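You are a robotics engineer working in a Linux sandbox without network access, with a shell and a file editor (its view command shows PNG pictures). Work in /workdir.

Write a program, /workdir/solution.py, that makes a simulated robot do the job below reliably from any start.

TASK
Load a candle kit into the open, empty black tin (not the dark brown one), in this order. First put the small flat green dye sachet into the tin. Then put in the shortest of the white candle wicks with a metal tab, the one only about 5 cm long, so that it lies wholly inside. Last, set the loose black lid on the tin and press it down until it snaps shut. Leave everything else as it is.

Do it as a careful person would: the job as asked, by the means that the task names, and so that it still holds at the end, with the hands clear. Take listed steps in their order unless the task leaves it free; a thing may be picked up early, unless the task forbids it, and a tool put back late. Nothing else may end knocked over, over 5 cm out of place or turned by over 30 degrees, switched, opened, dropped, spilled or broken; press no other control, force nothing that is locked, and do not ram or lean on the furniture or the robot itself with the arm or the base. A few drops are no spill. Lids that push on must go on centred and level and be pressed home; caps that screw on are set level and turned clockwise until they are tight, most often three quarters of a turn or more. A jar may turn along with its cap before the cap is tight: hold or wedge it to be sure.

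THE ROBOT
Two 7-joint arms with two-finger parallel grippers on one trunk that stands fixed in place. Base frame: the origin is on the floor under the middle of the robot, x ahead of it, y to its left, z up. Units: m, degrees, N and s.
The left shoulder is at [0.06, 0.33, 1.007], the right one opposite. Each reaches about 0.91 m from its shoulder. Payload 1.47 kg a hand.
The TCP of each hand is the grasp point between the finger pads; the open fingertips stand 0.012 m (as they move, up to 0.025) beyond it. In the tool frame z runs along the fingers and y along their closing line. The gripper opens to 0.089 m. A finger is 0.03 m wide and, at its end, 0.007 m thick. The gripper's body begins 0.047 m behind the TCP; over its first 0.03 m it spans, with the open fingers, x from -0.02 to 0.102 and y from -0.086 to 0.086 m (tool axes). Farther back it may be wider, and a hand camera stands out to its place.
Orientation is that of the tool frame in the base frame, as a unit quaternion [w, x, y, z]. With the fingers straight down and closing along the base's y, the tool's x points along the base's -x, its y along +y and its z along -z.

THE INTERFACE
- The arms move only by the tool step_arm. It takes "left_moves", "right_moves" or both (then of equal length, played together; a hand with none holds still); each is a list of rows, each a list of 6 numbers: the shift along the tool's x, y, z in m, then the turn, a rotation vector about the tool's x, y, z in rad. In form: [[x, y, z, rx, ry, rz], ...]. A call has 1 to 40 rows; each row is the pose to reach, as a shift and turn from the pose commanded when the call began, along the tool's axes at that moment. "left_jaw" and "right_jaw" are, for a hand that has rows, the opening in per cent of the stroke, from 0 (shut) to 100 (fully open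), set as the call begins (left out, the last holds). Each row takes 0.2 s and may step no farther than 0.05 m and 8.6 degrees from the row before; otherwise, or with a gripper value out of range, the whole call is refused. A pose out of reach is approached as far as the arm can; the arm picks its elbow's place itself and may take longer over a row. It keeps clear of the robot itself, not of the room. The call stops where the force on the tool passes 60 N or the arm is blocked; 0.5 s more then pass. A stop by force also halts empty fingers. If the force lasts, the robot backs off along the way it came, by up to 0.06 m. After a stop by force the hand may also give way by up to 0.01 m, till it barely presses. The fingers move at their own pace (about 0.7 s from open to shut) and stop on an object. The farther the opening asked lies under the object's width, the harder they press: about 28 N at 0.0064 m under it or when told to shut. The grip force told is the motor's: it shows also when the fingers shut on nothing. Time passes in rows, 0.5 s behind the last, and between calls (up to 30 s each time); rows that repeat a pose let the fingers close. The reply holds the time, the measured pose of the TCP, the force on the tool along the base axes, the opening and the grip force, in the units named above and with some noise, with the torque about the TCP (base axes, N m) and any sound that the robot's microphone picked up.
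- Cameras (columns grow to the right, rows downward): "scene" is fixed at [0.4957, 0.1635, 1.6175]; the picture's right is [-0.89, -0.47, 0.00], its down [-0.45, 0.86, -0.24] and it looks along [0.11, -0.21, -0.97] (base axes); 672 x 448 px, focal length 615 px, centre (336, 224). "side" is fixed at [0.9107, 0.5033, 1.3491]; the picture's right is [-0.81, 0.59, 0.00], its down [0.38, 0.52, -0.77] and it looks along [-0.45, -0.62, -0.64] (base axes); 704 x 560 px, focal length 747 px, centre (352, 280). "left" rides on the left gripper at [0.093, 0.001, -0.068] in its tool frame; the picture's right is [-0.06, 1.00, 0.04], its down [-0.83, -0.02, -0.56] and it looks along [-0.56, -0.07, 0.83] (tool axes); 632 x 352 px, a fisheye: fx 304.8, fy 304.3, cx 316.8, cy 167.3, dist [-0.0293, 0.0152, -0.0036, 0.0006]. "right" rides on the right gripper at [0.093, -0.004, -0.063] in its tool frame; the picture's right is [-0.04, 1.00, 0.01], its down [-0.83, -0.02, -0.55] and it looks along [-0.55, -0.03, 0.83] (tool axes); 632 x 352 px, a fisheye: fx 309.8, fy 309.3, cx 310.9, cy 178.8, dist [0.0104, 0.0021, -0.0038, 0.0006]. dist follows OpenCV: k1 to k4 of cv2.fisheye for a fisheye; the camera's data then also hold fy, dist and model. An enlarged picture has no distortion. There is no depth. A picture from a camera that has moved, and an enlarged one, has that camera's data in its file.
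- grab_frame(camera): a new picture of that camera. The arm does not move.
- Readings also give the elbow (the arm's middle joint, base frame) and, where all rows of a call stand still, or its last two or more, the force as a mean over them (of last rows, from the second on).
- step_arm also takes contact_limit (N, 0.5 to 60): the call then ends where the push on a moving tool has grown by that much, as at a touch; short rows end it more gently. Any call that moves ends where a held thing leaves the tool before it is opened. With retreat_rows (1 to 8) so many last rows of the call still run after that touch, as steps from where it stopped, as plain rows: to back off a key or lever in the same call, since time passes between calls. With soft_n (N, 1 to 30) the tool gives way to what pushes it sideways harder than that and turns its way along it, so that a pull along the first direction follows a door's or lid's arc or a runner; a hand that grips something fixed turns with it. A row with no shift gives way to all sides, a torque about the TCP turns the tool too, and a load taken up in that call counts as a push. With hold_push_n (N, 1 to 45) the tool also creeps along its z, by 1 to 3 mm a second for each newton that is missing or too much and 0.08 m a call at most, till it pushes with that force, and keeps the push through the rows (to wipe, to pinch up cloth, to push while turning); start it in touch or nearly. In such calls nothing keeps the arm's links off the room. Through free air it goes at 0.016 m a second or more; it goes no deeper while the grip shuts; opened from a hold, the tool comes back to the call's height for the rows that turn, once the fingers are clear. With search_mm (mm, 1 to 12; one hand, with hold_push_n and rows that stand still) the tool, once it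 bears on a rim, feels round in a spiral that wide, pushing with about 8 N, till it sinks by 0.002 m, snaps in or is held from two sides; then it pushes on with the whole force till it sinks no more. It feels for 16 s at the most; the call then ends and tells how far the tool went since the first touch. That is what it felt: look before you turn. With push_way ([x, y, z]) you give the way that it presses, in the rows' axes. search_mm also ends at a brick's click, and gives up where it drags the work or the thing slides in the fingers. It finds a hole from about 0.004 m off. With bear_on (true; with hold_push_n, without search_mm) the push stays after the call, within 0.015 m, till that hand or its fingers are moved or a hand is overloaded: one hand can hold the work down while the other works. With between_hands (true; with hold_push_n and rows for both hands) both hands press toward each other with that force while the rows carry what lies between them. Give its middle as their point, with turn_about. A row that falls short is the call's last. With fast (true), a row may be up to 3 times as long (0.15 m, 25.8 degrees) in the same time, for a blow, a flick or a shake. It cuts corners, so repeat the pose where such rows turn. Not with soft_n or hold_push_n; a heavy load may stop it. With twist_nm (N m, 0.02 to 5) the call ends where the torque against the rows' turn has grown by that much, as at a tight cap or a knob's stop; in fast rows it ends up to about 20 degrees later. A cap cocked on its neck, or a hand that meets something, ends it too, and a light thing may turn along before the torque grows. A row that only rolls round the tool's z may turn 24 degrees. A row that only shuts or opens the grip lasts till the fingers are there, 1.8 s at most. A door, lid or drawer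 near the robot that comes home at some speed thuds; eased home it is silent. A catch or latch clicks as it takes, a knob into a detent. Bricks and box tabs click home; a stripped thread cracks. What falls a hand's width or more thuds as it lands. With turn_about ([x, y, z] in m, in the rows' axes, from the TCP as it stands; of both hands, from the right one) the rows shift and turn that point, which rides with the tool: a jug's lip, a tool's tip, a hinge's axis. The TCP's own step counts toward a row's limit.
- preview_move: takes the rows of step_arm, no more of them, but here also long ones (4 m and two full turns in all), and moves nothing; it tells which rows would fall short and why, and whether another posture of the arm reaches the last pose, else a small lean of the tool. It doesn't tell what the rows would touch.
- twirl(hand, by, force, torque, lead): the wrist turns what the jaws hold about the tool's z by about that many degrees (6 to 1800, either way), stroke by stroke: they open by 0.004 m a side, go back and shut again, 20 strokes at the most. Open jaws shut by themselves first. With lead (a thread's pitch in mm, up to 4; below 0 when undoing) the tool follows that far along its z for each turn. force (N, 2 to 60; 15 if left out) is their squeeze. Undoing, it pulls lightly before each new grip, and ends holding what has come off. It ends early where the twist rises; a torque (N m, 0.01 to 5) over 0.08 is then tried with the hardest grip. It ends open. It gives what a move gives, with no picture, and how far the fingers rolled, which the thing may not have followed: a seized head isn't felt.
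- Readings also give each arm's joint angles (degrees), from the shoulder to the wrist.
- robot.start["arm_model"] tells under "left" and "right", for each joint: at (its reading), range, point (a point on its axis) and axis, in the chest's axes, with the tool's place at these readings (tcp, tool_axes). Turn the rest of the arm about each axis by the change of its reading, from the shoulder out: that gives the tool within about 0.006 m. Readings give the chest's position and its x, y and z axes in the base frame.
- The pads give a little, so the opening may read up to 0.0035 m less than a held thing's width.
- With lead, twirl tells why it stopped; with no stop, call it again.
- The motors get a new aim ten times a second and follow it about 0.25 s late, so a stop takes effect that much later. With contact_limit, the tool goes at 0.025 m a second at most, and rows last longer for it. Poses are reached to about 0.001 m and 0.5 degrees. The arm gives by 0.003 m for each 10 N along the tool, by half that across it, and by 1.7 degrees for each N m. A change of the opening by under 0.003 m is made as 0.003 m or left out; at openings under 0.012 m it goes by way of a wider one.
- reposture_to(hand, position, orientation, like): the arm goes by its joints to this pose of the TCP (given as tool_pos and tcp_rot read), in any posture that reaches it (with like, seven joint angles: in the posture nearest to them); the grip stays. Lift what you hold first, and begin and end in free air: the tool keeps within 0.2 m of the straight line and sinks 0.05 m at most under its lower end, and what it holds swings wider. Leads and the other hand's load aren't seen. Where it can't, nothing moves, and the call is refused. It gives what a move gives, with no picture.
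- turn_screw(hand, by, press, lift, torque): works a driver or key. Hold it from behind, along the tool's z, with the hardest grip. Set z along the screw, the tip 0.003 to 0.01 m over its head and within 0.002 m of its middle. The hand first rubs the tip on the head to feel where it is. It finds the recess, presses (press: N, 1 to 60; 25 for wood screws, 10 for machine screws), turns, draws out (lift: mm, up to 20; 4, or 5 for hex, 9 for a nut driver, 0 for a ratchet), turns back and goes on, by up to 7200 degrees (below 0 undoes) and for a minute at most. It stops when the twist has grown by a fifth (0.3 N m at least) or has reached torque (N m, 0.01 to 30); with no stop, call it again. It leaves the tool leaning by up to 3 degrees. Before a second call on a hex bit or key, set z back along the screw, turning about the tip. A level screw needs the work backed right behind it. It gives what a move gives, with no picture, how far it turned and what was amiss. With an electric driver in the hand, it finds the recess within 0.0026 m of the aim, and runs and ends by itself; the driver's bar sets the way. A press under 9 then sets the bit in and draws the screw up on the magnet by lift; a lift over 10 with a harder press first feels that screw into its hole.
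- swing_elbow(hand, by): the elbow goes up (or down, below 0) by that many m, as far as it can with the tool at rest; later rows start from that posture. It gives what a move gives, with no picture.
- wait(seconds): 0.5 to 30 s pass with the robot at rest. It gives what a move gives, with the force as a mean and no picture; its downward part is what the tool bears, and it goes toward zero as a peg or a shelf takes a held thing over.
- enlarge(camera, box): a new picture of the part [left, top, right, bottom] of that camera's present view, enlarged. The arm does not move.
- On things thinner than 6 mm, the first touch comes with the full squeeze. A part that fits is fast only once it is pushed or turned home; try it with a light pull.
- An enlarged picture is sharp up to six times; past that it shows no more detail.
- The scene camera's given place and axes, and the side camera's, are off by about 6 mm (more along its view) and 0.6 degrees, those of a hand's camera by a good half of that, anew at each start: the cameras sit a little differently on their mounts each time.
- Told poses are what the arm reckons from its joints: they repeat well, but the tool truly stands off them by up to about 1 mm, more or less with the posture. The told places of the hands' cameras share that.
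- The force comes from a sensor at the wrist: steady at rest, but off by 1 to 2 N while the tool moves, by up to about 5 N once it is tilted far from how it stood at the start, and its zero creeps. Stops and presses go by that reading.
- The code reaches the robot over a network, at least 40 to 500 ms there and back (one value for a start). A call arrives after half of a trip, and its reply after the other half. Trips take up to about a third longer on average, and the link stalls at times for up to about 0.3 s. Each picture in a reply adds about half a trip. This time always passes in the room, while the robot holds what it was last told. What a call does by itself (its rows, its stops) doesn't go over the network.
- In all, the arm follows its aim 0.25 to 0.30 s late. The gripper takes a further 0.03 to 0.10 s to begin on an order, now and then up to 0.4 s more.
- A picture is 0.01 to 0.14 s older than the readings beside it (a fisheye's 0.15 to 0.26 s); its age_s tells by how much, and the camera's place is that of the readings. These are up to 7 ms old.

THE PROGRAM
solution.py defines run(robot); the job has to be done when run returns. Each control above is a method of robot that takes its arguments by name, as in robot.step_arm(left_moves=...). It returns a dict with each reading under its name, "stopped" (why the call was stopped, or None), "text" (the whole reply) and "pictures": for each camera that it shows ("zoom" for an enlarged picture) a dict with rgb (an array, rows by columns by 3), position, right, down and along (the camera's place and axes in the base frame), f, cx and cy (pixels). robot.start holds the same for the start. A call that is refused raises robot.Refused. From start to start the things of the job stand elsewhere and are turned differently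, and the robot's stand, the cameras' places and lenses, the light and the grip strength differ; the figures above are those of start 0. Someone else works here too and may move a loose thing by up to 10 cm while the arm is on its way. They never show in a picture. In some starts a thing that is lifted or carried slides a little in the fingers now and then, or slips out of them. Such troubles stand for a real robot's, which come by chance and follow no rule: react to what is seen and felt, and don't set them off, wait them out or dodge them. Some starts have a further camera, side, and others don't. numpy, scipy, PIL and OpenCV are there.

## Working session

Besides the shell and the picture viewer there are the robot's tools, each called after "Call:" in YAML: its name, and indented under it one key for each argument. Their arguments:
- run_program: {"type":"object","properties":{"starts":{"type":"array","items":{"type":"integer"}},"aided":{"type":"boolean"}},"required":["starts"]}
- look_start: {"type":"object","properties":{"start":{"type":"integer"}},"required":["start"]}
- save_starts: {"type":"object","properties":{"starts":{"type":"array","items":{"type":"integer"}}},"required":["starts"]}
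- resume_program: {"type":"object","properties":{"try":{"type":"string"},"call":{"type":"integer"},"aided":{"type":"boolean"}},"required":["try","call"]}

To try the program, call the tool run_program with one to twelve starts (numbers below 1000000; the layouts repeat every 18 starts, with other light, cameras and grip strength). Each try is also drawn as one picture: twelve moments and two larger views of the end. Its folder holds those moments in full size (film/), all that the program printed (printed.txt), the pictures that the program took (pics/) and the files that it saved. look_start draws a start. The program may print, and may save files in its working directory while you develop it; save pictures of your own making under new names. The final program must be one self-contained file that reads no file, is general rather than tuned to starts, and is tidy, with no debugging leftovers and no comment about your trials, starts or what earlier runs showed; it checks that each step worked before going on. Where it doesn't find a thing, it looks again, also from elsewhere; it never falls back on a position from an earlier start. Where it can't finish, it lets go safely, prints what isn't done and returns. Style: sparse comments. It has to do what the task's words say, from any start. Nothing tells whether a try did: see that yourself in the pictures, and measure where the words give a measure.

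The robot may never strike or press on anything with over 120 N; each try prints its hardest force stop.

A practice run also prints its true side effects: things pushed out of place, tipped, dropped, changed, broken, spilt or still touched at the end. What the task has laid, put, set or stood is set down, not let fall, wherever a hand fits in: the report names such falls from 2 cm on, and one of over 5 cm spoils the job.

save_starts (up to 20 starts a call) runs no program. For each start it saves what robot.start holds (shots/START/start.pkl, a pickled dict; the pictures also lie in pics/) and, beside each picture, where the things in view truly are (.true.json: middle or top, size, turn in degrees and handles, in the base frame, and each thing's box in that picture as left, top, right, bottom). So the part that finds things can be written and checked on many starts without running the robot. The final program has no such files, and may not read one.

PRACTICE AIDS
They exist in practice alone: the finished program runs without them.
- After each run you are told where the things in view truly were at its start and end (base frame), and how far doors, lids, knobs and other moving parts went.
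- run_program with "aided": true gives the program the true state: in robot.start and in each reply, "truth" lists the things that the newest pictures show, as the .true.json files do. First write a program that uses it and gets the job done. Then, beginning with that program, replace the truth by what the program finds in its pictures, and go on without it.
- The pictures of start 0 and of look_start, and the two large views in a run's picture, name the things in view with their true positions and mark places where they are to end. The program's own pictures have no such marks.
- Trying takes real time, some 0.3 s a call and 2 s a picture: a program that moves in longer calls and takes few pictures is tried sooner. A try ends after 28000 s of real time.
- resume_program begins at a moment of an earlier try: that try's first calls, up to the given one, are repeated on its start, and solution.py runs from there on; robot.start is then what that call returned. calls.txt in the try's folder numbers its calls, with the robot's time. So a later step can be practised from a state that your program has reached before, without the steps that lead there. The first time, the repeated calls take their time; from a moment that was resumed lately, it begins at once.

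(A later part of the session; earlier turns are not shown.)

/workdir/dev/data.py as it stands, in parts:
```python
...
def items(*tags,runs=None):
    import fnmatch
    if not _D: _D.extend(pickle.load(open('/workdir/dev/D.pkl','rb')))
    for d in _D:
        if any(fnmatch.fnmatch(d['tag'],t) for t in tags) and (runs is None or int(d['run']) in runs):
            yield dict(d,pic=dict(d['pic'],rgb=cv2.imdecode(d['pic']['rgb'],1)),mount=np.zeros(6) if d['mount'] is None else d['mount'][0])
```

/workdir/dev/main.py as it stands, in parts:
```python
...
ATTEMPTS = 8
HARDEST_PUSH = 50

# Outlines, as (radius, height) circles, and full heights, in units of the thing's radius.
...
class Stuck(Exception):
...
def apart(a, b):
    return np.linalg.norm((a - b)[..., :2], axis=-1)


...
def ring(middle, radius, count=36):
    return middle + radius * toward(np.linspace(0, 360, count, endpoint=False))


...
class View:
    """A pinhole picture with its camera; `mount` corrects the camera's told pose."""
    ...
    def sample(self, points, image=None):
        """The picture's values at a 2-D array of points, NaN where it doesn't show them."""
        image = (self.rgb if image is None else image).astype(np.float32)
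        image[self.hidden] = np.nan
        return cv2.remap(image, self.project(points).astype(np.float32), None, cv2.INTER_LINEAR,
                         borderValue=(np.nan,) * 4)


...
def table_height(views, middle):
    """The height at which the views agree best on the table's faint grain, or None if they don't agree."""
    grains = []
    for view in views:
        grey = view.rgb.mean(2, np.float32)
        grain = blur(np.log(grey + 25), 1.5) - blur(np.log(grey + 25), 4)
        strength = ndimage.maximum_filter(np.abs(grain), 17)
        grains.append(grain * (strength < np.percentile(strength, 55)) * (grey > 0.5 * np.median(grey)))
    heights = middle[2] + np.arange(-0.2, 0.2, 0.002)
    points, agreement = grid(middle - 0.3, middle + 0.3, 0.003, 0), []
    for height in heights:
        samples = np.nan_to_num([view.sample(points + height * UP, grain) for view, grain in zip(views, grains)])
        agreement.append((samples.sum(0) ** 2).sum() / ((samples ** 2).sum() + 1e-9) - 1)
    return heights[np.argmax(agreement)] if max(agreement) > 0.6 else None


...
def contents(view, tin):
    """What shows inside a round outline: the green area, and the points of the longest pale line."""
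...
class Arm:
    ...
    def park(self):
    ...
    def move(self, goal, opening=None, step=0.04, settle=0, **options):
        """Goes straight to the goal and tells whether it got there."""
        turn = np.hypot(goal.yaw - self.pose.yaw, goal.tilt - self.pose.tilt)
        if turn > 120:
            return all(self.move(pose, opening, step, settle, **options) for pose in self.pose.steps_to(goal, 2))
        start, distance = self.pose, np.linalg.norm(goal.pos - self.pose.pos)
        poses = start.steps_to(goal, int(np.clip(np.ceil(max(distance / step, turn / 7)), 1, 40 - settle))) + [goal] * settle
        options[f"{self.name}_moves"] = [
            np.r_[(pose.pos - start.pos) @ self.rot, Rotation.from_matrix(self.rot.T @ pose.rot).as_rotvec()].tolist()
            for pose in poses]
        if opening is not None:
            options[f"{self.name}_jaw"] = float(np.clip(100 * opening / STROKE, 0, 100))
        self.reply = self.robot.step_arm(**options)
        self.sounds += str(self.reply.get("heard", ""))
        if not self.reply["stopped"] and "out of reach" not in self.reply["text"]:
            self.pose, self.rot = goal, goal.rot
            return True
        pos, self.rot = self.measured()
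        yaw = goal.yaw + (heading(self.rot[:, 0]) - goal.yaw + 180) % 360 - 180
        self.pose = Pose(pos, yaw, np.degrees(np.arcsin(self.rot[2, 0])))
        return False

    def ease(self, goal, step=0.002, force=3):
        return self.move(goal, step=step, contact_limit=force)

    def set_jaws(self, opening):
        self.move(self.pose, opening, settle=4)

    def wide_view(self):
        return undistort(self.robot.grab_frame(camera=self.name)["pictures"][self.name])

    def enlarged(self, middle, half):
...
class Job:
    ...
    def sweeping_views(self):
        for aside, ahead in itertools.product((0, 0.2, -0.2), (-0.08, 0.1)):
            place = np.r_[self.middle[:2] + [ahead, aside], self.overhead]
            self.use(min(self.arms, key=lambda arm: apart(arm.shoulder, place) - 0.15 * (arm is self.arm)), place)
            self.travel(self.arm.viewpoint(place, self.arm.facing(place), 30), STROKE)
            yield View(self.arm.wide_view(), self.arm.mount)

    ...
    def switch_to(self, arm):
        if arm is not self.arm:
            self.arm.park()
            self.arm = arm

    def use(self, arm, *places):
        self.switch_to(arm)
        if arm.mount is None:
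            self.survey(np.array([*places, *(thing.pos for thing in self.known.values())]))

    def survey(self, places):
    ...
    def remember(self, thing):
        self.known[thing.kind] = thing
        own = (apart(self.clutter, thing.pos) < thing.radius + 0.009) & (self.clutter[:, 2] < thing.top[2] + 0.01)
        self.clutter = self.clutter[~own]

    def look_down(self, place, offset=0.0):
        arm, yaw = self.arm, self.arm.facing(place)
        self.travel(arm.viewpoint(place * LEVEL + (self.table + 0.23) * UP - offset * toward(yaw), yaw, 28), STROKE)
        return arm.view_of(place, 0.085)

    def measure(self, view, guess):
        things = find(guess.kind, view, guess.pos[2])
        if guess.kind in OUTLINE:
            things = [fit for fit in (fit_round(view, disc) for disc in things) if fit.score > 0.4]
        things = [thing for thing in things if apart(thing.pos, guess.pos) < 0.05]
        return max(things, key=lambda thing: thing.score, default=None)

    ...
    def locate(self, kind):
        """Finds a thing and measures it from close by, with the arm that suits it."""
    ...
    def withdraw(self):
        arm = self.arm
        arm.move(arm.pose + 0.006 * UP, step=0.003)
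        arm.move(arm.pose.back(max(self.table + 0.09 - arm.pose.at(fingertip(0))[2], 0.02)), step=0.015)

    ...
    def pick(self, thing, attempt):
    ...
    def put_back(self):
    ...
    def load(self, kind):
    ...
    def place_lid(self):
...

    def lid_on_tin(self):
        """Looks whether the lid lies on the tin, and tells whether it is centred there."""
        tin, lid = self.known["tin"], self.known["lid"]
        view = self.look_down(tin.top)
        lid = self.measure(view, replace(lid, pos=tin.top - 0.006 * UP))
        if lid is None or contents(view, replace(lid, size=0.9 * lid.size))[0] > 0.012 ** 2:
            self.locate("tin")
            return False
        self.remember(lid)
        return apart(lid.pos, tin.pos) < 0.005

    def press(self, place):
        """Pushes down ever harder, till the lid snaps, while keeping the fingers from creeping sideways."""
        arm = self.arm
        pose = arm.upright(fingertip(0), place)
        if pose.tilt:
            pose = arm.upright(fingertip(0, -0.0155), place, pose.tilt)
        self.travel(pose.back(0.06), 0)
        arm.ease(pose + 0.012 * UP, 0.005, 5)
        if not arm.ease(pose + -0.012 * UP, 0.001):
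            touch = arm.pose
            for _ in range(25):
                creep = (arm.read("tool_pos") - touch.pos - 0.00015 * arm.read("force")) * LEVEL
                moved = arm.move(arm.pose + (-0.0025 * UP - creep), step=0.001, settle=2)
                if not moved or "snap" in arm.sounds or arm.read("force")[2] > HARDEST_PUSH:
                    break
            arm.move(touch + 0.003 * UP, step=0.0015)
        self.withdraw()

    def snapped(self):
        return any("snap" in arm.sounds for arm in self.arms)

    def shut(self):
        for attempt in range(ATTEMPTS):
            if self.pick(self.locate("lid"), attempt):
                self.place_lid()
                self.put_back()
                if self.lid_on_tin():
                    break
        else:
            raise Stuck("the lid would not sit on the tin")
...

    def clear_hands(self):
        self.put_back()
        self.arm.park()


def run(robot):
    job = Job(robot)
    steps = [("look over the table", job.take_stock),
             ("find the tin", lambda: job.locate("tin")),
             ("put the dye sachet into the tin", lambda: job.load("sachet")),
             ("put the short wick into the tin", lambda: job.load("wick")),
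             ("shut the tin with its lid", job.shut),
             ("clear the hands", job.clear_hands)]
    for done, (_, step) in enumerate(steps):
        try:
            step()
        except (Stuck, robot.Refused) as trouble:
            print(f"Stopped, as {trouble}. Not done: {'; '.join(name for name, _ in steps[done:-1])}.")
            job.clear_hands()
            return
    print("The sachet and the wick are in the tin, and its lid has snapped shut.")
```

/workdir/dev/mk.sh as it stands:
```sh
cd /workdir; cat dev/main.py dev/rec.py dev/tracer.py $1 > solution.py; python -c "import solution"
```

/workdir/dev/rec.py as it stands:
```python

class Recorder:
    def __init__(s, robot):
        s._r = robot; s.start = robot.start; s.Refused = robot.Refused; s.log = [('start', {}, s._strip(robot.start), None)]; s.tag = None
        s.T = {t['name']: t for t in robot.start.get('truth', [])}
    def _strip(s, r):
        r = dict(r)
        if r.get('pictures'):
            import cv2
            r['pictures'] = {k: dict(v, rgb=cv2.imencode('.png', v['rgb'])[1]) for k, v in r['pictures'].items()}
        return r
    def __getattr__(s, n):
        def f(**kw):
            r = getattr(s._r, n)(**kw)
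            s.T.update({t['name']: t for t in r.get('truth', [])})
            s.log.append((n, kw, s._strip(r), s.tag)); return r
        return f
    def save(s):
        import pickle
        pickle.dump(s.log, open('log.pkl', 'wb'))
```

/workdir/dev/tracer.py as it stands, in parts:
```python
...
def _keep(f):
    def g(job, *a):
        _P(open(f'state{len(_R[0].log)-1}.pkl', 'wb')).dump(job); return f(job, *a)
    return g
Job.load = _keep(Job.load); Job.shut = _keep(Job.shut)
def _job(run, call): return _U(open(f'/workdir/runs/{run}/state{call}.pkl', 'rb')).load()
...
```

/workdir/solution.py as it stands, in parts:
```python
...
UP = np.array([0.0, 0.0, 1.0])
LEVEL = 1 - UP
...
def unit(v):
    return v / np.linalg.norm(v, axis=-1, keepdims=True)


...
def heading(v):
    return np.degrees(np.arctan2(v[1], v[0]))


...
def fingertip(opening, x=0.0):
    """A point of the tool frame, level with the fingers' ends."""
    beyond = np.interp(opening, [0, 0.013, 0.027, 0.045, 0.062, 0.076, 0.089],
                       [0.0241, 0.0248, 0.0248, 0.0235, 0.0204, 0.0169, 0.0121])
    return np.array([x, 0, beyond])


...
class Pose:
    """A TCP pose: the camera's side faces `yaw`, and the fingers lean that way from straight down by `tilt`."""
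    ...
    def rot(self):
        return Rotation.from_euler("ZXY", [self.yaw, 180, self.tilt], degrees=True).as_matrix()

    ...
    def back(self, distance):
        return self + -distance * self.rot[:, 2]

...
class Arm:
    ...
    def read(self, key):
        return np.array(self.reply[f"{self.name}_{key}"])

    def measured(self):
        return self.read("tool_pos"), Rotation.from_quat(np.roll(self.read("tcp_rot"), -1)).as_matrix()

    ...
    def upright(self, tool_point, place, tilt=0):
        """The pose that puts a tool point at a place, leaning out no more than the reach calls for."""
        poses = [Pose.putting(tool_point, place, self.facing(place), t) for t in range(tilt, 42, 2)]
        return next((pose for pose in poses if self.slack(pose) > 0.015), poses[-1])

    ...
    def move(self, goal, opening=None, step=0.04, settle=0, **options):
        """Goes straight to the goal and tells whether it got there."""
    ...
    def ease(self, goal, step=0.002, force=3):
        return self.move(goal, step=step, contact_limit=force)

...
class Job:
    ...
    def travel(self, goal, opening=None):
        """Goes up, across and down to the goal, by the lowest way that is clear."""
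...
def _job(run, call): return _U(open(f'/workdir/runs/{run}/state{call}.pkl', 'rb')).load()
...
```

```bash
cd /workdir; tail -28 runs/025_start66/trace.txt | cut -c1-150; for s in 62 63 64 65 68 69 70 71; do echo -n "$s: "; grep snap runs/025_start$s/trace.txt | cut -c1-150; done; for r in runs/01[67]_*; do echo -n "$r: "; grep snap $r/trace.txt | cut -c1-150; done; grep -l hold_push dev/*.py runs/*/solution.py | head; ls runs/025_start66; cat dev/x2.py
```

```text
173  . r <[0.7522 0.0215 0.7988] y27 t20> e[ 6.3  3.3 28.3] F[-0.1  0.2 24.5] w0.0/22.3  
174  . r <[0.7515 0.0212 0.7963] y27 t20> e[ 6.9  3.4 30.6] F[ 0.   0.8 25.8] w0.0/22.1  
175  . r <[0.7509 0.0211 0.7938] y27 t20> e[ 7.4  3.5 33. ] F[ 0.2  0.2 28.6] w0.0/22.3  
176  . r <[0.7505 0.0209 0.7913] y27 t20> e[ 8.8  4.  37.5] F[-1.2 -0.6  2.9] w0.0/22.1  STOP ): the arm was blocked; the commanded pose
177  . r <[0.7578 0.0244 0.8318] y27 t20> e[-0.6  0.4 -3. ] F[-0.1 -0.2  0.4] w0.0/21.7  
178  . r <[0.7578 0.0244 0.8378] y27 t20> e[-0.2  0.2 -3.2] F[-0.1 -0.1 -0.9] w0.0/22.8  
179  . r <[0.7472 0.019  0.871 ] y27 t20> e[-0.5 -0.1 -3.8] F[ 0.  -0.1 -1. ] w0.0/22.8  
179 press  [0.7346 0.0033 0.8036]
180  . r <[0.7472 0.019  0.889 ] y27 t20> e[-0.5 -0.3 -3.5] F[-0.1  0.  -0.8] w0.0/22.8  
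181  . r <[0.7298 0.001  0.889 ] y26 t14> e[-0.3 -0.4 -2.9] F[ 0.2  0.  -0.7] w0.0/23.0  
182  . r <[0.7428 0.0074 0.8428] y26 t14> e[ 0.3  0.1 -2.7] F[ 0.1  0.  -0.8] w0.0/23.0  
183  . r <[0.7428 0.0074 0.8188] y26 t14> e[-0.3 -0.1  9.3] F[ 0.   0.  -0.1] w0.0/21.9  STOP d): the force on the tool changed by as mu
184  . r <[0.7425 0.0073 0.8256] y27 t14> e[0.5 0.2 2.3] F[-0.5 -0.3  3.1] w0.0/22.6  
185  . r <[0.7419 0.0071 0.8231] y27 t14> e[1.  0.5 4.6] F[ 0.5 -0.2  5.1] w0.0/22.1  
186  . r <[0.7416 0.0067 0.8206] y27 t14> e[1.4 1.  7. ] F[ 0.1 -0.2  5.9] w0.0/22.3  
187  . r <[0.7411 0.0063 0.8181] y27 t14> e[1.8 1.6 9.3] F[-1.   0.3  9.2] w0.0/21.9  
188  . r <[0.7406 0.0057 0.8156] y27 t14> e[ 2.5  1.9 11.7] F[-0.2  0.  11.5] w0.0/22.0  
189  . r <[0.7399 0.0054 0.8131] y27 t14> e[ 3.1  2.  14.1] F[-1.4  0.3 12.7] w0.0/21.8  
190  . r <[0.7392 0.0054 0.8106] y27 t14> e[ 3.9  2.2 16.6] F[ 1.1 -0.7 15.6] w0.0/22.2  
191  . r <[0.7388 0.005  0.8081] y27 t14> e[ 4.3  2.1 18.8] F[-0.9  0.  17.3] w0.0/22.2  
192  . r <[0.7381 0.0052 0.8056] y27 t14> e[ 4.9  2.4 20.8] F[-0.9  0.4 18.5] w0.0/22.1  
193  . r <[0.7374 0.0049 0.8031] y27 t14> e[ 5.6  2.7 23.2] F[ 0.6 -0.2 21.5] w0.0/22.2  
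194  . r <[0.737  0.0046 0.8006] y27 t14> e[ 6.2  2.6 25.1] F[-0.4  0.1 21.1] w0.0/21.8 snap 
195  . r <[0.7425 0.0073 0.8311] y27 t14> e[ 0.1  0.6 -0.6] F[ 0.1  0.  -0.8] w0.0/22.9  
196  . r <[0.7425 0.0073 0.8371] y27 t14> e[ 0.2  0.4 -0.5] F[ 0.  -0.1 -0.8] w0.0/22.8  
197  . r <[0.7346 0.0034 0.8727] y27 t14> e[-0.3  0.5 -0.9] F[-0.1 -0.1 -0.6] w0.0/22.6  
197 put_back 
198 . r <[ 0.6629 -0.0321  0.999 ] y27 t14> e[-0.6  1.1 -0.1] F[ 0.1 -0.6  0. ] w0.0/22.7  
62: 107  . l <[ 0.6139 -0.0099  0.8082] y-31 t-0> e[ 4.2 -3.5 20.5] F[-0.1 -0.6 24. ] w0.0/21.9 snap 
63:  88   . r <[ 0.6309 -0.079   0.8372] y53 t28> e[0.5 0.5 5.8] F[-1.1  0.5  1. ] w72.1/23.4 snap STOP d): the force on the tool changed by as mu
64: 107  . r <[ 0.6219 -0.1243  0.7565] y20 t-0> e[ 5.2  1.9 15.5] F[-1.  -0.8 20.5] w0.0/21.8 snap 
65: 130  . r <[ 0.6468 -0.0398  0.8226] y26 t-0> e[ 2.9  2.6 13. ] F[-0.3 -0.1 15. ] w0.0/22.0 snap 
68: 109  . r <[ 0.5596 -0.1058  0.8517] y24 t-0> e[2.  1.1 8.5] F[ 0.9  0.2 11.3] w0.0/22.0 snap 
69: 103  . r <[ 0.6275 -0.1708  0.8194] y16 t-0> e[ 5.   2.  15.8] F[ 0.3  0.2 20. ] w0.0/17.2 snap 
70: 135  . l <[0.5011 0.0158 0.8486] y-35 t0> e[ 3.4 -1.6 10.8] F[-1.1 -0.4 17.5] w0.0/21.7 snap 
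71:  98  . r <[ 0.6972 -0.0723  0.7471] y22 t0> e[0.9 0.4 5.8] F[-0.7 -0.5  8. ] w0.0/22.0 snap 
runs/016_start55: runs/016_start56: 112  . r <[ 0.6564 -0.1325  0.8068] y18 t-0> e[ 6.5  2.9 22.1] F[ 0.6  0.  27. ] w0.0/21.9 snap 
runs/017_start54: 241  . l <[0.5847 0.1116 0.7707] y-22 t0> e[ 3.5 -2.6 10.8] F[-0.9  0.4 16.2] w0.0/21.4 snap 
runs/017_start57:  94  . r <[ 0.563  -0.0638  0.7418] y28 t0> e[3.1 2.1 8.5] F[ 0.6 -0.6 10.8] w0.0/19.4 snap 
runs/017_start58: 122  . r <[0.612  0.0661 0.7491] y36 t-0> e[-0.   0.7  3.8] F[-1.  -0.5  5.8] w0.0/14.2 snap 
runs/017_start59: 179  . r <[ 0.5803 -0.0393  0.7303] y29 t0> e[1.7 0.8 5.9] F[-0.8 -0.5  9.1] w0.0/20.7 snap 
runs/017_start60: runs/017_start61: 101  . l <[0.6096 0.1404 0.7565] y-19 t-0> e[ 8.5 -4.5 25.3] F[-1.   0.1 32.9] w0.0/22.1 snap 
dev/collect.py
dev/events.py
runs/005_start3/solution.py
runs/010_start3/solution.py
runs/013_start37/solution.py
runs/013_start38/solution.py
runs/014_start36/solution.py
runs/014_start39/solution.py
runs/014_start40/solution.py
runs/014_start41/solution.py
calls.txt
film
film.png
log.pkl
pics
printed.txt
solution.py
state25.pkl
state61.pkl
state83.pkl
trace.txt
def _sync(job, robot):
    for arm in job.arms:
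        arm.reply = robot.start
        if arm is job.arm:
            pos, arm.rot = arm.measured(); arm.pose = Pose(pos, heading(arm.rot[:, 0]), np.degrees(np.arcsin(arm.rot[2, 0])))
def _run(robot):
    job = _job('017_start60', 25); _sync(job, robot)
    job.locate('tin'); job.load('sachet'); job.load('wick'); job.shut(); job.clear_hands()
```

```bash
cd /workdir; grep -n -B8 -A8 hold_push runs/014_start41/solution.py | head -60; grep -h -i -m3 -A2 'hold_push\|press' runs/014_start41/printed.txt | cut -c1-400 | head; cat > dev/x3.py <<'E'
def _sync(job, robot, name):
    for arm in job.arms:
        arm.reply = robot.start
        if arm.name == name:
            job.arm = arm
            pos, arm.rot = arm.measured(); arm.pose = Pose(pos, heading(arm.rot[:, 0]), np.degrees(np.arcsin(arm.rot[2, 0])))
def _run(robot):
    job = _job('025_start66', 83); _sync(job, robot, 'right')
    arm = job.arm; place = np.array([0.7526, 0.0033, 0.8036])
    pose = arm.upright(fingertip(0), place)
    pose = arm.upright(fingertip(0, -0.0155), place, pose.tilt)
    job.travel(pose.back(0.06), 0)
    arm.ease(pose + 0.012 * UP, 0.005, 5)
    arm.ease(pose + -0.012 * UP, 0.001)
    touch = arm.pose
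    for _ in range(8):
        creep = (arm.read("tool_pos") - touch.pos - 0.00015 * arm.read("force")) * LEVEL
        arm.move(arm.pose + (-0.0025 * UP - creep), step=0.001, settle=2)
    creep = (arm.read("tool_pos") - touch.pos - 0.00015 * arm.read("force")) * LEVEL
    way = unit(arm.pose.pos - creep - touch.pos); print('way', way, arm.read('force'))
    for n in (25, 35, 45):
        r = robot.step_arm(right_moves=[[0]*6]*12, hold_push_n=n, push_way=(way @ arm.rot).tolist())
        print(n, r['text'][:700].replace('\n', ' '), np.array(r['right_tool_pos']) - touch.pos, r['right_force'], r.get('heard'))
        r = robot.wait(seconds=1)
        print('   after', np.array(r['right_tool_pos']) - touch.pos, r['right_force'])
    r = robot.step_arm(right_moves=[list((-way * 0.004 * i) @ arm.rot) + [0, 0, 0] for i in range(1, 6)] )
    print('   back', np.array(r['right_tool_pos']) - touch.pos, r['right_force'])
    r = robot.step_arm(right_moves=[list((-way * 0.004 * i) @ arm.rot) + [0, 0, 0] for i in range(1, 16)] )
    print('   back', np.array(r['right_tool_pos']) - touch.pos, r['right_force'])
E
sh dev/mk.sh dev/x3.py
```

```text
189-        a.go(a.p+at(TIN)-at(LID),step=0.02,hold=3); zoom(a,np.array(T[LID]['centre']),0.055,'above '+LID); print('   ',T[LID],T[TIN])
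190-        a.go(a.p-up(0.025),step=0.001,contact_limit=5); print('   ',T[LID],T[TIN])
191-        a.go(jaw=pc(D+0.014),hold=4); a.go(a.p+up(0.02)); a.go(a.p-R[:,2]*0.06); look(a,TIN,' with lid')
192-        for t in range(0,30,2):
193-            R=down(a.az(at(TIN)),t); g=at(TIN)+up(ht)-R@[-0.015 if t else 0,0,ext(0)]
194-            if slack(a,g,R)>0.02: break
195-        a.go(g-R[:,2]*0.07,R,jaw=0); a.go(g+up(0.015),hold=2); a.go(g,step=0.001,contact_limit=3)
196-        for F in (10,20,30,45):
197:            r=a.go(hold=10,hold_push_n=F,push_way=(R.T@[0,0,-1]).tolist())
198-            if 'snap' in r['text']: break
199-        print('   ',T[LID],T[TIN])
200-        a.go(g+up(0.05),R,step=0.005,hold=3); a.sync(); a.go(a.p-R[:,2]*0.04); look(a,TIN,' shut'); print('   ',T[LID],T[TIN])
201-        break
202-    use(None)
203-def run(robot):
204-    r=Recorder(robot)
205-    try: job(r)
```

Call:
resume_program:
  try: "025_start66"
  call: 114

```text
start 66: the program ran to its end; ended at 264 s after 19 calls; force stops 0; side effects: none; picture: runs/026_start66/film.png
truly, at the start (base frame, m): green dye sachet middle [0.589, -0.055, 0.762], turned -121.0 degrees; black tin middle [0.752, 0.004, 0.779], turned -113.0 degrees; very short tabbed candle wick middle [0.601, -0.133, 0.764], turned -62.0 degrees; scale unit key middle [0.615, 0.303, 0.784], slid to -0.0 (shut 0.0, open 0.001); scale tare key middle [0.615, 0.323, 0.784], slid to -0.0 (shut 0.0, open 0.001); scale power key middle [0.616, 0.344, 0.784], slid to -0.0 (shut 0.0, open 0.001); white paper serviette middle [0.739, 0.193, 0.763], its own corners [[0.666, 0.217, 0.761], [0.673, 0.225, 0.762], [0.801, 0.24, 0.762], [0.791, 0.245, 0.762]], 53% lying open; white kitchen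 scale middle [0.696, 0.359, 0.779], turned -91.0 degrees; dark blue rag middle [0.728, -0.231, 0.768], its own corners [[0.63, -0.179, 0.763], [0.676, -0.158, 0.765], [0.826, -0.226, 0.763], [0.796, -0.181, 0.763]], 55% lying open; wick sticker middle [0.827, 0.18, 0.761], turned -85.0 degrees
truly, at the end (base frame, m): green dye sachet middle [0.759, 0.005, 0.766], turned -66.0 degrees; black tin middle [0.759, 0.006, 0.779], turned -115.0 degrees; very short tabbed candle wick middle [0.763, 0.003, 0.769], turned 20.0 degrees; black tin lid middle [0.759, 0.006, 0.794], turned -120.0 degrees; wooden craft stick middle [0.893, 0.055, 0.82], turned -130.0 degrees; wax crumb middle [0.787, 0.098, 0.762], turned 68.0 degrees; wooden craft stick middle [0.918, 0.107, 0.822], turned 145.0 degrees; wooden craft stick middle [0.944, 0.055, 0.824], turned -134.0 degrees; thermometer power key middle [0.909, -0.045, 0.775], slid to -0.0 (shut 0.0, open 0.001); purple wax bowl middle [0.921, 0.087, 0.791], turned -18.0 degrees; wooden craft stick middle [0.908, 0.137, 0.824], turned -141.0 degrees; probe thermometer middle [0.914, -0.1, 0.768], turned 172.0 degrees; thermometer unit key middle [0.913, -0.083, 0.775], slid to -0.0 (shut 0.0, open 0.001); wick sticker middle [0.827, 0.18, 0.761], turned -85.0 degrees; white paper serviette middle [0.739, 0.193, 0.763], its own corners [[0.666, 0.217, 0.761], [0.673, 0.225, 0.762], [0.801, 0.24, 0.762], [0.791, 0.245, 0.762]], 53% lying open; lighter button middle [0.979, -0.044, 0.766], slid to -0.0 (shut 0.0, open 0.004)
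truly, parts that move: scale unit key slides from 0 (shut) to 1 (open) mm: -0 at the start, -0 to -0 on the way, -0 at the end; scale tare key slides from 0 (shut) to 1 (open) mm: -0 at the start, -0 to -0 on the way, -0 at the end; scale power key slides from 0 (shut) to 1 (open) mm: -0 at the start, -0 to -0 on the way, -0 at the end; lighter button slides from 0 (shut) to 4 (open) mm: -0 at the start, -0 to -0 on the way, -0 at the end; thermometer power key slides from 0 (shut) to 1 (open) mm: -0 at the start, -0 to -0 on the way, -0 at the end; thermometer unit key slides from 0 (shut) to 1 (open) mm: -0 at the start, -0 to -0 on the way, -0 at the end
: [0.002, 0.994, 0.107, 0.002] left_force: [-0.9, 0.1, -0.4] left_mean force: [-0.81, 0.11, -0.39] left_torque: [0.0, -0.14, 0.0] left_gripper_width: 0.0888 left_grip_force: 0.1 left_joint angles: [-12.3, -29.7, -0.1, 135.2, 0.1, 74.4, -0.1] left_elbow: [-0.0381, 0.309, 1.2871] right_tool_pos: [0.7604, 0.0069, 0.8275] right_tcp_rot: [-0.04, 0.961, 0.218, 0.166] right_force: [-1.0, -0.6, 25.8] right_mean force: [-1.21, -0.56, 24.28] right_torque: [-0.07, 0.13, -0.02] right_gripper_width: 0.0 right_grip_force: 22.1 right_joint angles: [19.1, 60.7, 12.7, 54.6, -14.0, 46.3, 5.9] right_elbow: [0.3211, -0.227, 1.1048] right joints al [ 0.0008  0.0004 -0.0009] [-1.0, -0.6, 25.8] None
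   after [ 0.0009  0.0005 -0.0009] [-0.6, -0.3, 25.6]
35 clock: 252.1 left_tool_pos: [0.3801, 0.4003, 1.0246] left_tcp_rot: [0.001, 0.994, 0.107, 0.002] left_force: [-1.0, 0.2, -0.3] left_mean force: [-0.81, 0.17, -0.41] left_torque: [-0.03, -0.17, 0.0] left_gripper_width: 0.0888 left_grip_force: 0.1 left_joint angles: [-12.3, -29.7, -0.1, 135.2, 0.1, 74.4, -0.1] left_elbow: [-0.0381, 0.309, 1.2871] right_tool_pos: [0.7609, 0.0068, 0.8273] right_tcp_rot: [-0.042, 0.96, 0.218, 0.172] right_force: [-1.1, 0.0, 2.7] right_mean force: [-1.66, -0.85, 34.05] right_torque: [0.01, 0.03, -0.01] right_gripper_width: 0.0 right_grip_force: 22.1 right_joint angles: [18.9, 59.9, 12.5, 56.4, -13.9, 44.4, 6.1] right_elbow: [0.3202, -0.229, 1.109] right joints allo [ 0.0013  0.0003 -0.0011] [-1.1, 0.0, 2.7] snap
   after [ 0.0015  0.0004 -0.0011] [-0.5, 0.0, 2.6]
45 clock: 257.2 left_tool_pos: [0.3799, 0.4, 1.0245] left_tcp_rot: [0.001, 0.994, 0.107, 0.002] left_force: [-0.4, 0.3, -0.3] left_mean force: [-1.01, 0.19, -0.4] left_torque: [-0.04, -0.09, 0.0] left_gripper_width: 0.0888 left_grip_force: 0.1 left_joint angles: [-12.3, -29.8, -0.1, 135.2, 0.1, 74.4, -0.1] left_elbow: [-0.0381, 0.309, 1.2871] right_tool_pos: [0.7628, 0.0075, 0.8274] right_tcp_rot: [-0.046, 0.955, 0.216, 0.197] right_force: [-0.8, -0.2, 2.6] right_mean force: [-5.86, -3.64, 31.74] right_torque: [0.02, 0.06, 0.01] right_gripper_width: 0.0 right_grip_force: 22.2 right_joint angles: [18.7, 57.9, 11.9, 61.3, -14.3, 38.6, 6.9] right_elbow: [0.318, -0.231, 1.119] right joints allow a  [ 0.0032  0.001  -0.001 ] [-0.8, -0.2, 2.6] None
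   after [ 0.0037  0.0011 -0.001 ] [-0.7, -0.2, 2.7]
   back [0.0066 0.0024 0.0167] [0.2, -0.1, -0.8]
   back [0.0141 0.0051 0.0764] [0.1, 0.0, -0.9]
calls 20 picks 0 lineups 0 presses 0 tucks 0 drags 0
```

```bash
cd /workdir; python - <<'E'
import pickle
L=pickle.load(open('runs/026_start66/log.pkl','rb'))
for n,kw,r,t in L:
    if 'hold_push_n' in kw:
        print(kw['hold_push_n'],kw['push_way'],r['stopped']); print(r['text'][650:]); print({k:v for k,v in r.items() if not k.startswith(('left','right','text'))})
E
```

```text
25 [-0.5191864787001512, -0.017007965787190105, 0.8544917374876831] None
ht_elbow: [0.3211, -0.227, 1.1048]
right joints allow a turn about the tool's z of: [190.0, -190.0]
chest position: [-0.0006, 0.0002, 1.0072]
chest axes: [[1.0, 0.0, 0.0007], [0.0, 1.0, 0.0], [-0.0007, 0.0, 1.0]]
{'stopped': None, 'clock': 247.0, 'chest position': [-0.0006, 0.0002, 1.0072], 'chest axes': [[1.0, 0.0, 0.0007], [0.0, 1.0, 0.0], [-0.0007, 0.0, 1.0]], 'pictures': {}}
35 [-0.5191864787001512, -0.017007965787190105, 0.8544917374876831] stopped in row 12 (right hand): the arm was blocked; the commanded pose is now the measured one
t_elbow: [0.3202, -0.229, 1.109]
right joints allow a turn about the tool's z of: [190.0, -190.0]
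chest position: [-0.0001, 0.0002, 1.0072]
chest axes: [[1.0, 0.0, 0.0001], [0.0, 1.0, 0.0], [-0.0001, 0.0, 1.0]]
heard: snap
stops so far: 1
stopped in row 12 (right hand): the arm was blocked; the commanded pose is now the measured one
{'stopped': 'stopped in row 12 (right hand): the arm was blocked; the commanded pose is now the measured one', 'clock': 252.1, 'chest position': [-0.0001, 0.0002, 1.0072], 'chest axes': [[1.0, 0.0, 0.0001], [0.0, 1.0, 0.0], [-0.0001, 0.0, 1.0]], 'heard': 'snap', 'stops so far': 1, 'stopped in row 12 (right hand)': 'the arm was blocked; the commanded pose is now the measured one', 'pictures': {}}
45 [-0.5191864787001512, -0.017007965787190105, 0.8544917374876831] stopped in row 12 (right hand): the arm was blocked; the commanded pose is now the measured one
lbow: [0.318, -0.231, 1.119]
right joints allow a turn about the tool's z of: [190.0, -200.0]
chest position: [-0.0, -0.0, 1.007]
chest axes: [[1.0, 0.0, 0.0], [0.0, 1.0, 0.0], [0.0, 0.0, 1.0]]
stops so far: 2
stopped in row 12 (right hand): the arm was blocked; the commanded pose is now the measured one
{'stopped': 'stopped in row 12 (right hand): the arm was blocked; the commanded pose is now the measured one', 'clock': 257.2, 'chest position': [-0.0, -0.0, 1.007], 'chest axes': [[1.0, 0.0, 0.0], [0.0, 1.0, 0.0], [0.0, 0.0, 1.0]], 'stops so far': 2, 'stopped in row 12 (right hand)': 'the arm was blocked; the commanded pose is now the measured one', 'pictures': {}}
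```

```bash
cd /workdir; cat > /tmp/th5.py <<'E'
import sys,pickle,time; sys.path[:0]=['/workdir/dev']
import numpy as np, main as S
from scipy import ndimage
blur,grid,UP=S.blur,S.grid,S.UP
def th(views,middle,mode):
    grains=[];fr=[]
    for view in views:
        grey = view.rgb.mean(2, np.float32)
        grain = blur(np.log(grey + 25), 1.5) - blur(np.log(grey + 25), 4)
        st = ndimage.maximum_filter(np.abs(grain), 17)
        lim={0:0.025,1:0.035,2:2.5*np.percentile(st,25),3:0.018}[mode]
        m=(st<lim)*(grey>0.6*np.median(grey)); fr.append(m.mean())
        grains.append(grain*m)
    heights = middle[2] + np.arange(-0.03, 0.03, 0.001)
    points, ag = grid(middle - 0.3, middle + 0.3, 0.003, 0), []
    for height in heights:
        s = np.nan_to_num([view.sample(points + height * UP, g) for view, g in zip(views, grains)])
        ag.append((s.sum(0) ** 2).sum() / ((s ** 2).sum() + 1e-9) - 1)
    return f'{1000*(heights[np.argmax(ag)]-middle[2]):5.1f} pk{max(ag):.2f} fr{np.mean(fr):.2f} lim{lim:.3f}'
for run,zs,nar,wide,m,p in pickle.load(open('/tmp/sv.pkl','rb')):
    mid=np.mean([v['position'] for v in nar],0); mid[2]=zs[-1]
    print(run,' | '.join(th([S.View(q,m) for q in nar],mid,k) for k in range(4)))
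E
python /tmp/th5.py
```

```text
016_start55  -2.0 pk2.70 fr0.29 lim0.025 |  -2.0 pk2.57 fr0.33 lim0.035 |  -2.0 pk2.27 fr0.35 lim0.048 |  -2.0 pk2.53 fr0.24 lim0.018
016_start56   0.0 pk2.70 fr0.38 lim0.025 |   0.0 pk2.57 fr0.41 lim0.035 |   0.0 pk2.50 fr0.42 lim0.040 |   0.0 pk2.31 fr0.32 lim0.018
017_start54  -1.0 pk2.59 fr0.39 lim0.025 |  -1.0 pk2.48 fr0.42 lim0.035 |  -1.0 pk2.47 fr0.42 lim0.037 |  -1.0 pk2.22 fr0.33 lim0.018
017_start57   0.0 pk2.03 fr0.33 lim0.025 |   0.0 pk1.97 fr0.37 lim0.035 |   0.0 pk1.80 fr0.39 lim0.047 |   0.0 pk1.60 fr0.26 lim0.018
017_start58   0.0 pk2.74 fr0.28 lim0.025 |   0.0 pk2.66 fr0.31 lim0.035 |   0.0 pk2.42 fr0.34 lim0.048 |   0.0 pk2.58 fr0.23 lim0.018
017_start59   0.0 pk2.90 fr0.30 lim0.025 |   0.0 pk2.75 fr0.33 lim0.035 |   0.0 pk2.49 fr0.35 lim0.045 |   0.0 pk2.64 fr0.25 lim0.018
017_start60  -1.0 pk1.98 fr0.29 lim0.025 |  -1.0 pk1.99 fr0.33 lim0.035 |   0.0 pk1.67 fr0.37 lim0.057 |  -1.0 pk1.34 fr0.19 lim0.018
017_start61  -1.0 pk2.74 fr0.25 lim0.025 |  -1.0 pk2.64 fr0.28 lim0.035 |   0.0 pk1.96 fr0.34 lim0.059 |  -1.0 pk2.59 fr0.20 lim0.018
025_start62   0.0 pk2.78 fr0.33 lim0.025 |   0.0 pk2.70 fr0.36 lim0.035 |   0.0 pk2.61 fr0.37 lim0.039 |   0.0 pk2.33 fr0.27 lim0.018
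025_start63  -1.0 pk1.93 fr0.27 lim0.025 |  -1.0 pk1.97 fr0.31 lim0.035 |   0.0 pk1.58 fr0.36 lim0.055 |  -1.0 pk1.48 fr0.20 lim0.018
025_start64   0.0 pk2.73 fr0.25 lim0.025 |   1.0 pk2.44 fr0.29 lim0.035 |   0.0 pk2.07 fr0.33 lim0.053 |   0.0 pk2.44 fr0.19 lim0.018
025_start65   0.0 pk1.92 fr0.34 lim0.025 |   0.0 pk1.93 fr0.38 lim0.035 |   0.0 pk1.80 fr0.39 lim0.044 |   0.0 pk1.42 fr0.27 lim0.018
025_start66   1.0 pk1.80 fr0.33 lim0.025 |   1.0 pk1.83 fr0.37 lim0.035 |   1.0 pk1.55 fr0.40 lim0.051 |   1.0 pk1.39 fr0.24 lim0.018
025_start67   2.0 pk1.13 fr0.27 lim0.025 |   2.0 pk1.15 fr0.32 lim0.035 |   3.0 pk0.83 fr0.37 lim0.044 |   2.0 pk0.69 fr0.19 lim0.018
025_start68   1.0 pk2.47 fr0.38 lim0.025 |   1.0 pk2.34 fr0.41 lim0.035 |   1.0 pk2.34 fr0.40 lim0.037 |   1.0 pk2.33 fr0.33 lim0.018
025_start69   0.0 pk2.59 fr0.34 lim0.025 |   0.0 pk2.49 fr0.37 lim0.035 |   0.0 pk2.46 fr0.37 lim0.038 |   0.0 pk2.45 fr0.30 lim0.018
025_start70   2.0 pk2.69 fr0.38 lim0.025 |   2.0 pk2.65 fr0.41 lim0.035 |   2.0 pk2.66 fr0.41 lim0.035 |   2.0 pk2.38 fr0.34 lim0.018
025_start71   0.0 pk2.23 fr0.30 lim0.025 |   0.0 pk2.21 fr0.33 lim0.035 |   0.0 pk1.94 fr0.36 lim0.047 |   0.0 pk1.86 fr0.23 lim0.018
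```

```bash
cd /workdir; python - <<'E'
s=open('dev/main.py').read()
def rep(a,b):
    global s
    assert s.count(a)==1,(s.count(a),a)
    s=s.replace(a,b)
rep('''        strength = ndimage.maximum_filter(np.abs(grain), 17)
        grains.append(grain * (strength < np.percentile(strength, 55)) * (grey > 0.5 * np.median(grey)))
''','''        faint = ndimage.maximum_filter(np.abs(grain), 17) < 0.032
        grains.append(grain * faint * (grey > 0.6 * np.median(grey)))
''')
rep("if max(agreement) > 0.6 else None","if max(agreement) > 0.5 else None")
rep('''            return True
        pos, self.rot = self.measured()
        yaw = goal.yaw + (heading(self.rot[:, 0]) - goal.yaw + 180) % 360 - 180
        self.pose = Pose(pos, yaw, np.degrees(np.arcsin(self.rot[2, 0])))
        return False
''','''            return True
        self.adopt_measured_pose()
        return False

    def adopt_measured_pose(self):
        pos, self.rot = self.measured()
        yaw = self.pose.yaw + (heading(self.rot[:, 0]) - self.pose.yaw + 180) % 360 - 180
        self.pose = Pose(pos, yaw, np.degrees(np.arcsin(self.rot[2, 0])))

    def shove(self, way):
        """Pushes that way as hard as the arm can, then backs off."""
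        self.move(self.pose, settle=11, hold_push_n=45, push_way=(way @ self.rot).tolist())
        self.move(self.pose + -0.05 * way, step=0.002, settle=3)
        self.adopt_measured_pose()
''')
old=s[s.index('    def lid_on_tin(self):'):s.index('    def clear_hands(self):')]
new='''    def lid_on_tin(self):
        """Looks whether the lid lies on the tin, and tells whether it is centred there."""
        for _ in range(2):
            tin = self.known["tin"]
            view = self.look_down(tin.top)
            lid = self.measure(view, replace(self.known["lid"], pos=tin.top - 0.006 * UP))
            if lid and contents(view, replace(lid, size=0.9 * lid.size))[0] < 0.012 ** 2:
                self.remember(lid)
                return self.snapped() or apart(lid.pos, tin.pos) < 0.005
            if apart(self.locate("tin").pos, tin.pos) < 0.02:
                break
        return False

    def press(self, place):
        """Pushes down ever harder, till the lid snaps, while keeping the fingers from creeping sideways."""
        self.switch_to(min(self.arms, key=lambda arm: max(apart(place, arm.shoulder), 0.68) - 0.02 * (arm is self.arm)))
        arm = self.arm
        pose = arm.upright(fingertip(0), place)
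        if pose.tilt:
            pose = arm.upright(fingertip(0, -0.0155), place, pose.tilt)
        self.travel(pose.back(0.06), 0)
        arm.ease(pose + 0.012 * UP, 0.005, 5)
        if not arm.ease(pose + -0.012 * UP, 0.001):
            touch = arm.pose
            for _ in range(10):
                creep = (arm.read("tool_pos") - touch.pos - 0.00015 * arm.read("force")) * LEVEL
                if not arm.move(arm.pose + (-0.0025 * UP - creep), step=0.001, settle=2) or self.snapped():
                    arm.move(touch + 0.003 * UP, step=0.0015)
                    break
            else:
                arm.shove(unit(arm.pose.pos - arm.read("tool_pos")))
        self.withdraw()

    def snapped(self):
        return any("snap" in arm.sounds for arm in self.arms)

    def cover(self):
        for attempt in range(ATTEMPTS):
            if self.pick(self.locate("lid"), attempt):
                self.place_lid()
                self.put_back()
                if self.lid_on_tin():
                    return
        raise Stuck("the lid would not sit on the tin")

    def shut(self):
        for offset in (np.zeros(3), *ring(0, 0.018, 4)):
            if not self.snapped():
                self.press(self.known["lid"].top + offset)
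                self.use(self.arm)
                if not self.lid_on_tin():
                    self.cover()
        if not self.snapped():
            raise Stuck("the lid did not snap")

'''
rep(old,new)
rep('''             ("shut the tin with its lid", job.shut),''','''             ("set the lid on the tin", job.cover),
             ("press the lid shut", job.shut),''')
rep("HARDEST_PUSH = 50\n","")
open('dev/main.py','w').write(s)
t=open('dev/tracer.py').read()
t=t.replace("Job.shut = _keep(Job.shut)","Job.shut = _keep(Job.shut); Job.cover = _keep(Job.cover)")
open('dev/tracer.py','w').write(t)
E
grep -n "switch_to" dev/main.py; for s in 65 70; do echo == $s; grep -vE '^ *[0-9]* *\. |=fit' runs/025_start$s/trace.txt | grep -E 'pick|=carry|=place|=is_inside|=seat|tuck|drag' | cut -c1-120; done
```

```text
595:    def switch_to(self, arm):
601:        self.switch_to(arm)
1035:        self.switch_to(min(self.arms, key=lambda arm: max(apart(place, arm.shoulder), 0.68) - 0.02 * (arm is self.arm)))
== 65
 51 pick  <sachet [0.7476 0.151  0.7733] d35.6 s0.04 y55> 0
 57 =pick  -> True
 60  =carry_over_tin  -> True
 63 =place_sachet  -> True
 66 =is_inside  -> True
 71 pick  <wick [0.6259 0.2385 0.7705] d50.9 s11.10 y96> 0
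 77 =pick  -> True
 80  =carry_over_tin  -> True
 88 =place_wick  -> True
 91 =is_inside  -> True
 97 pick  <lid [ 0.8182 -0.0597  0.7723] d70.7 s1.00 y0> 0
104 =pick  -> True
114  =seat_lid  -> True
== 70
 38 pick  <sachet [0.6096 0.1954 0.7957] d36.1 s0.05 y82> 0
 44 =pick  -> True
 47  =carry_over_tin  -> True
 50 =place_sachet  -> True
 53 =is_inside  -> True
 79 pick  <wick [0.6705 0.1352 0.7956] d51.4 s5.35 y65> 0
 85 =pick  -> True
 88  =carry_over_tin  -> True
 96 =place_wick  -> True
 99 =is_inside  -> True
103 pick  <lid [ 0.7493 -0.0179  0.7954] d72.6 s0.99 y0> 0
110 =pick  -> True
120  =seat_lid  -> True
```

```bash
cd /workdir; python - <<'E'
s=open('dev/main.py').read()
def rep(a,b):
    global s
    assert s.count(a)==1,(s.count(a),a)
    s=s.replace(a,b)
rep('''    def switch_to(self, arm):
        if arm is not self.arm:
            self.arm.park()
            self.arm = arm

    def use(self, arm, *places):
        self.switch_to(arm)
''','''    def use(self, arm, *places):
        if arm is not self.arm:
            self.arm.park()
            self.arm = arm
''')
rep("self.switch_to(min(","self.use(min(")
rep("return self.snapped() or apart(lid.pos, tin.pos) < 0.005","return apart(lid.pos, tin.pos) < 0.005")
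rep('''                if self.lid_on_tin():
                    return
''','''                if self.snapped() or self.lid_on_tin():
                    return
''')
rep('''                self.use(self.arm)
                if not self.lid_on_tin():
''','''                if not (self.snapped() or self.lid_on_tin()):
''')
open('dev/main.py','w').write(s)
E
sh dev/mk.sh; python -c "import ast;ast.parse(open('/workdir/solution.py').read())"
```

```text
(no output)
```

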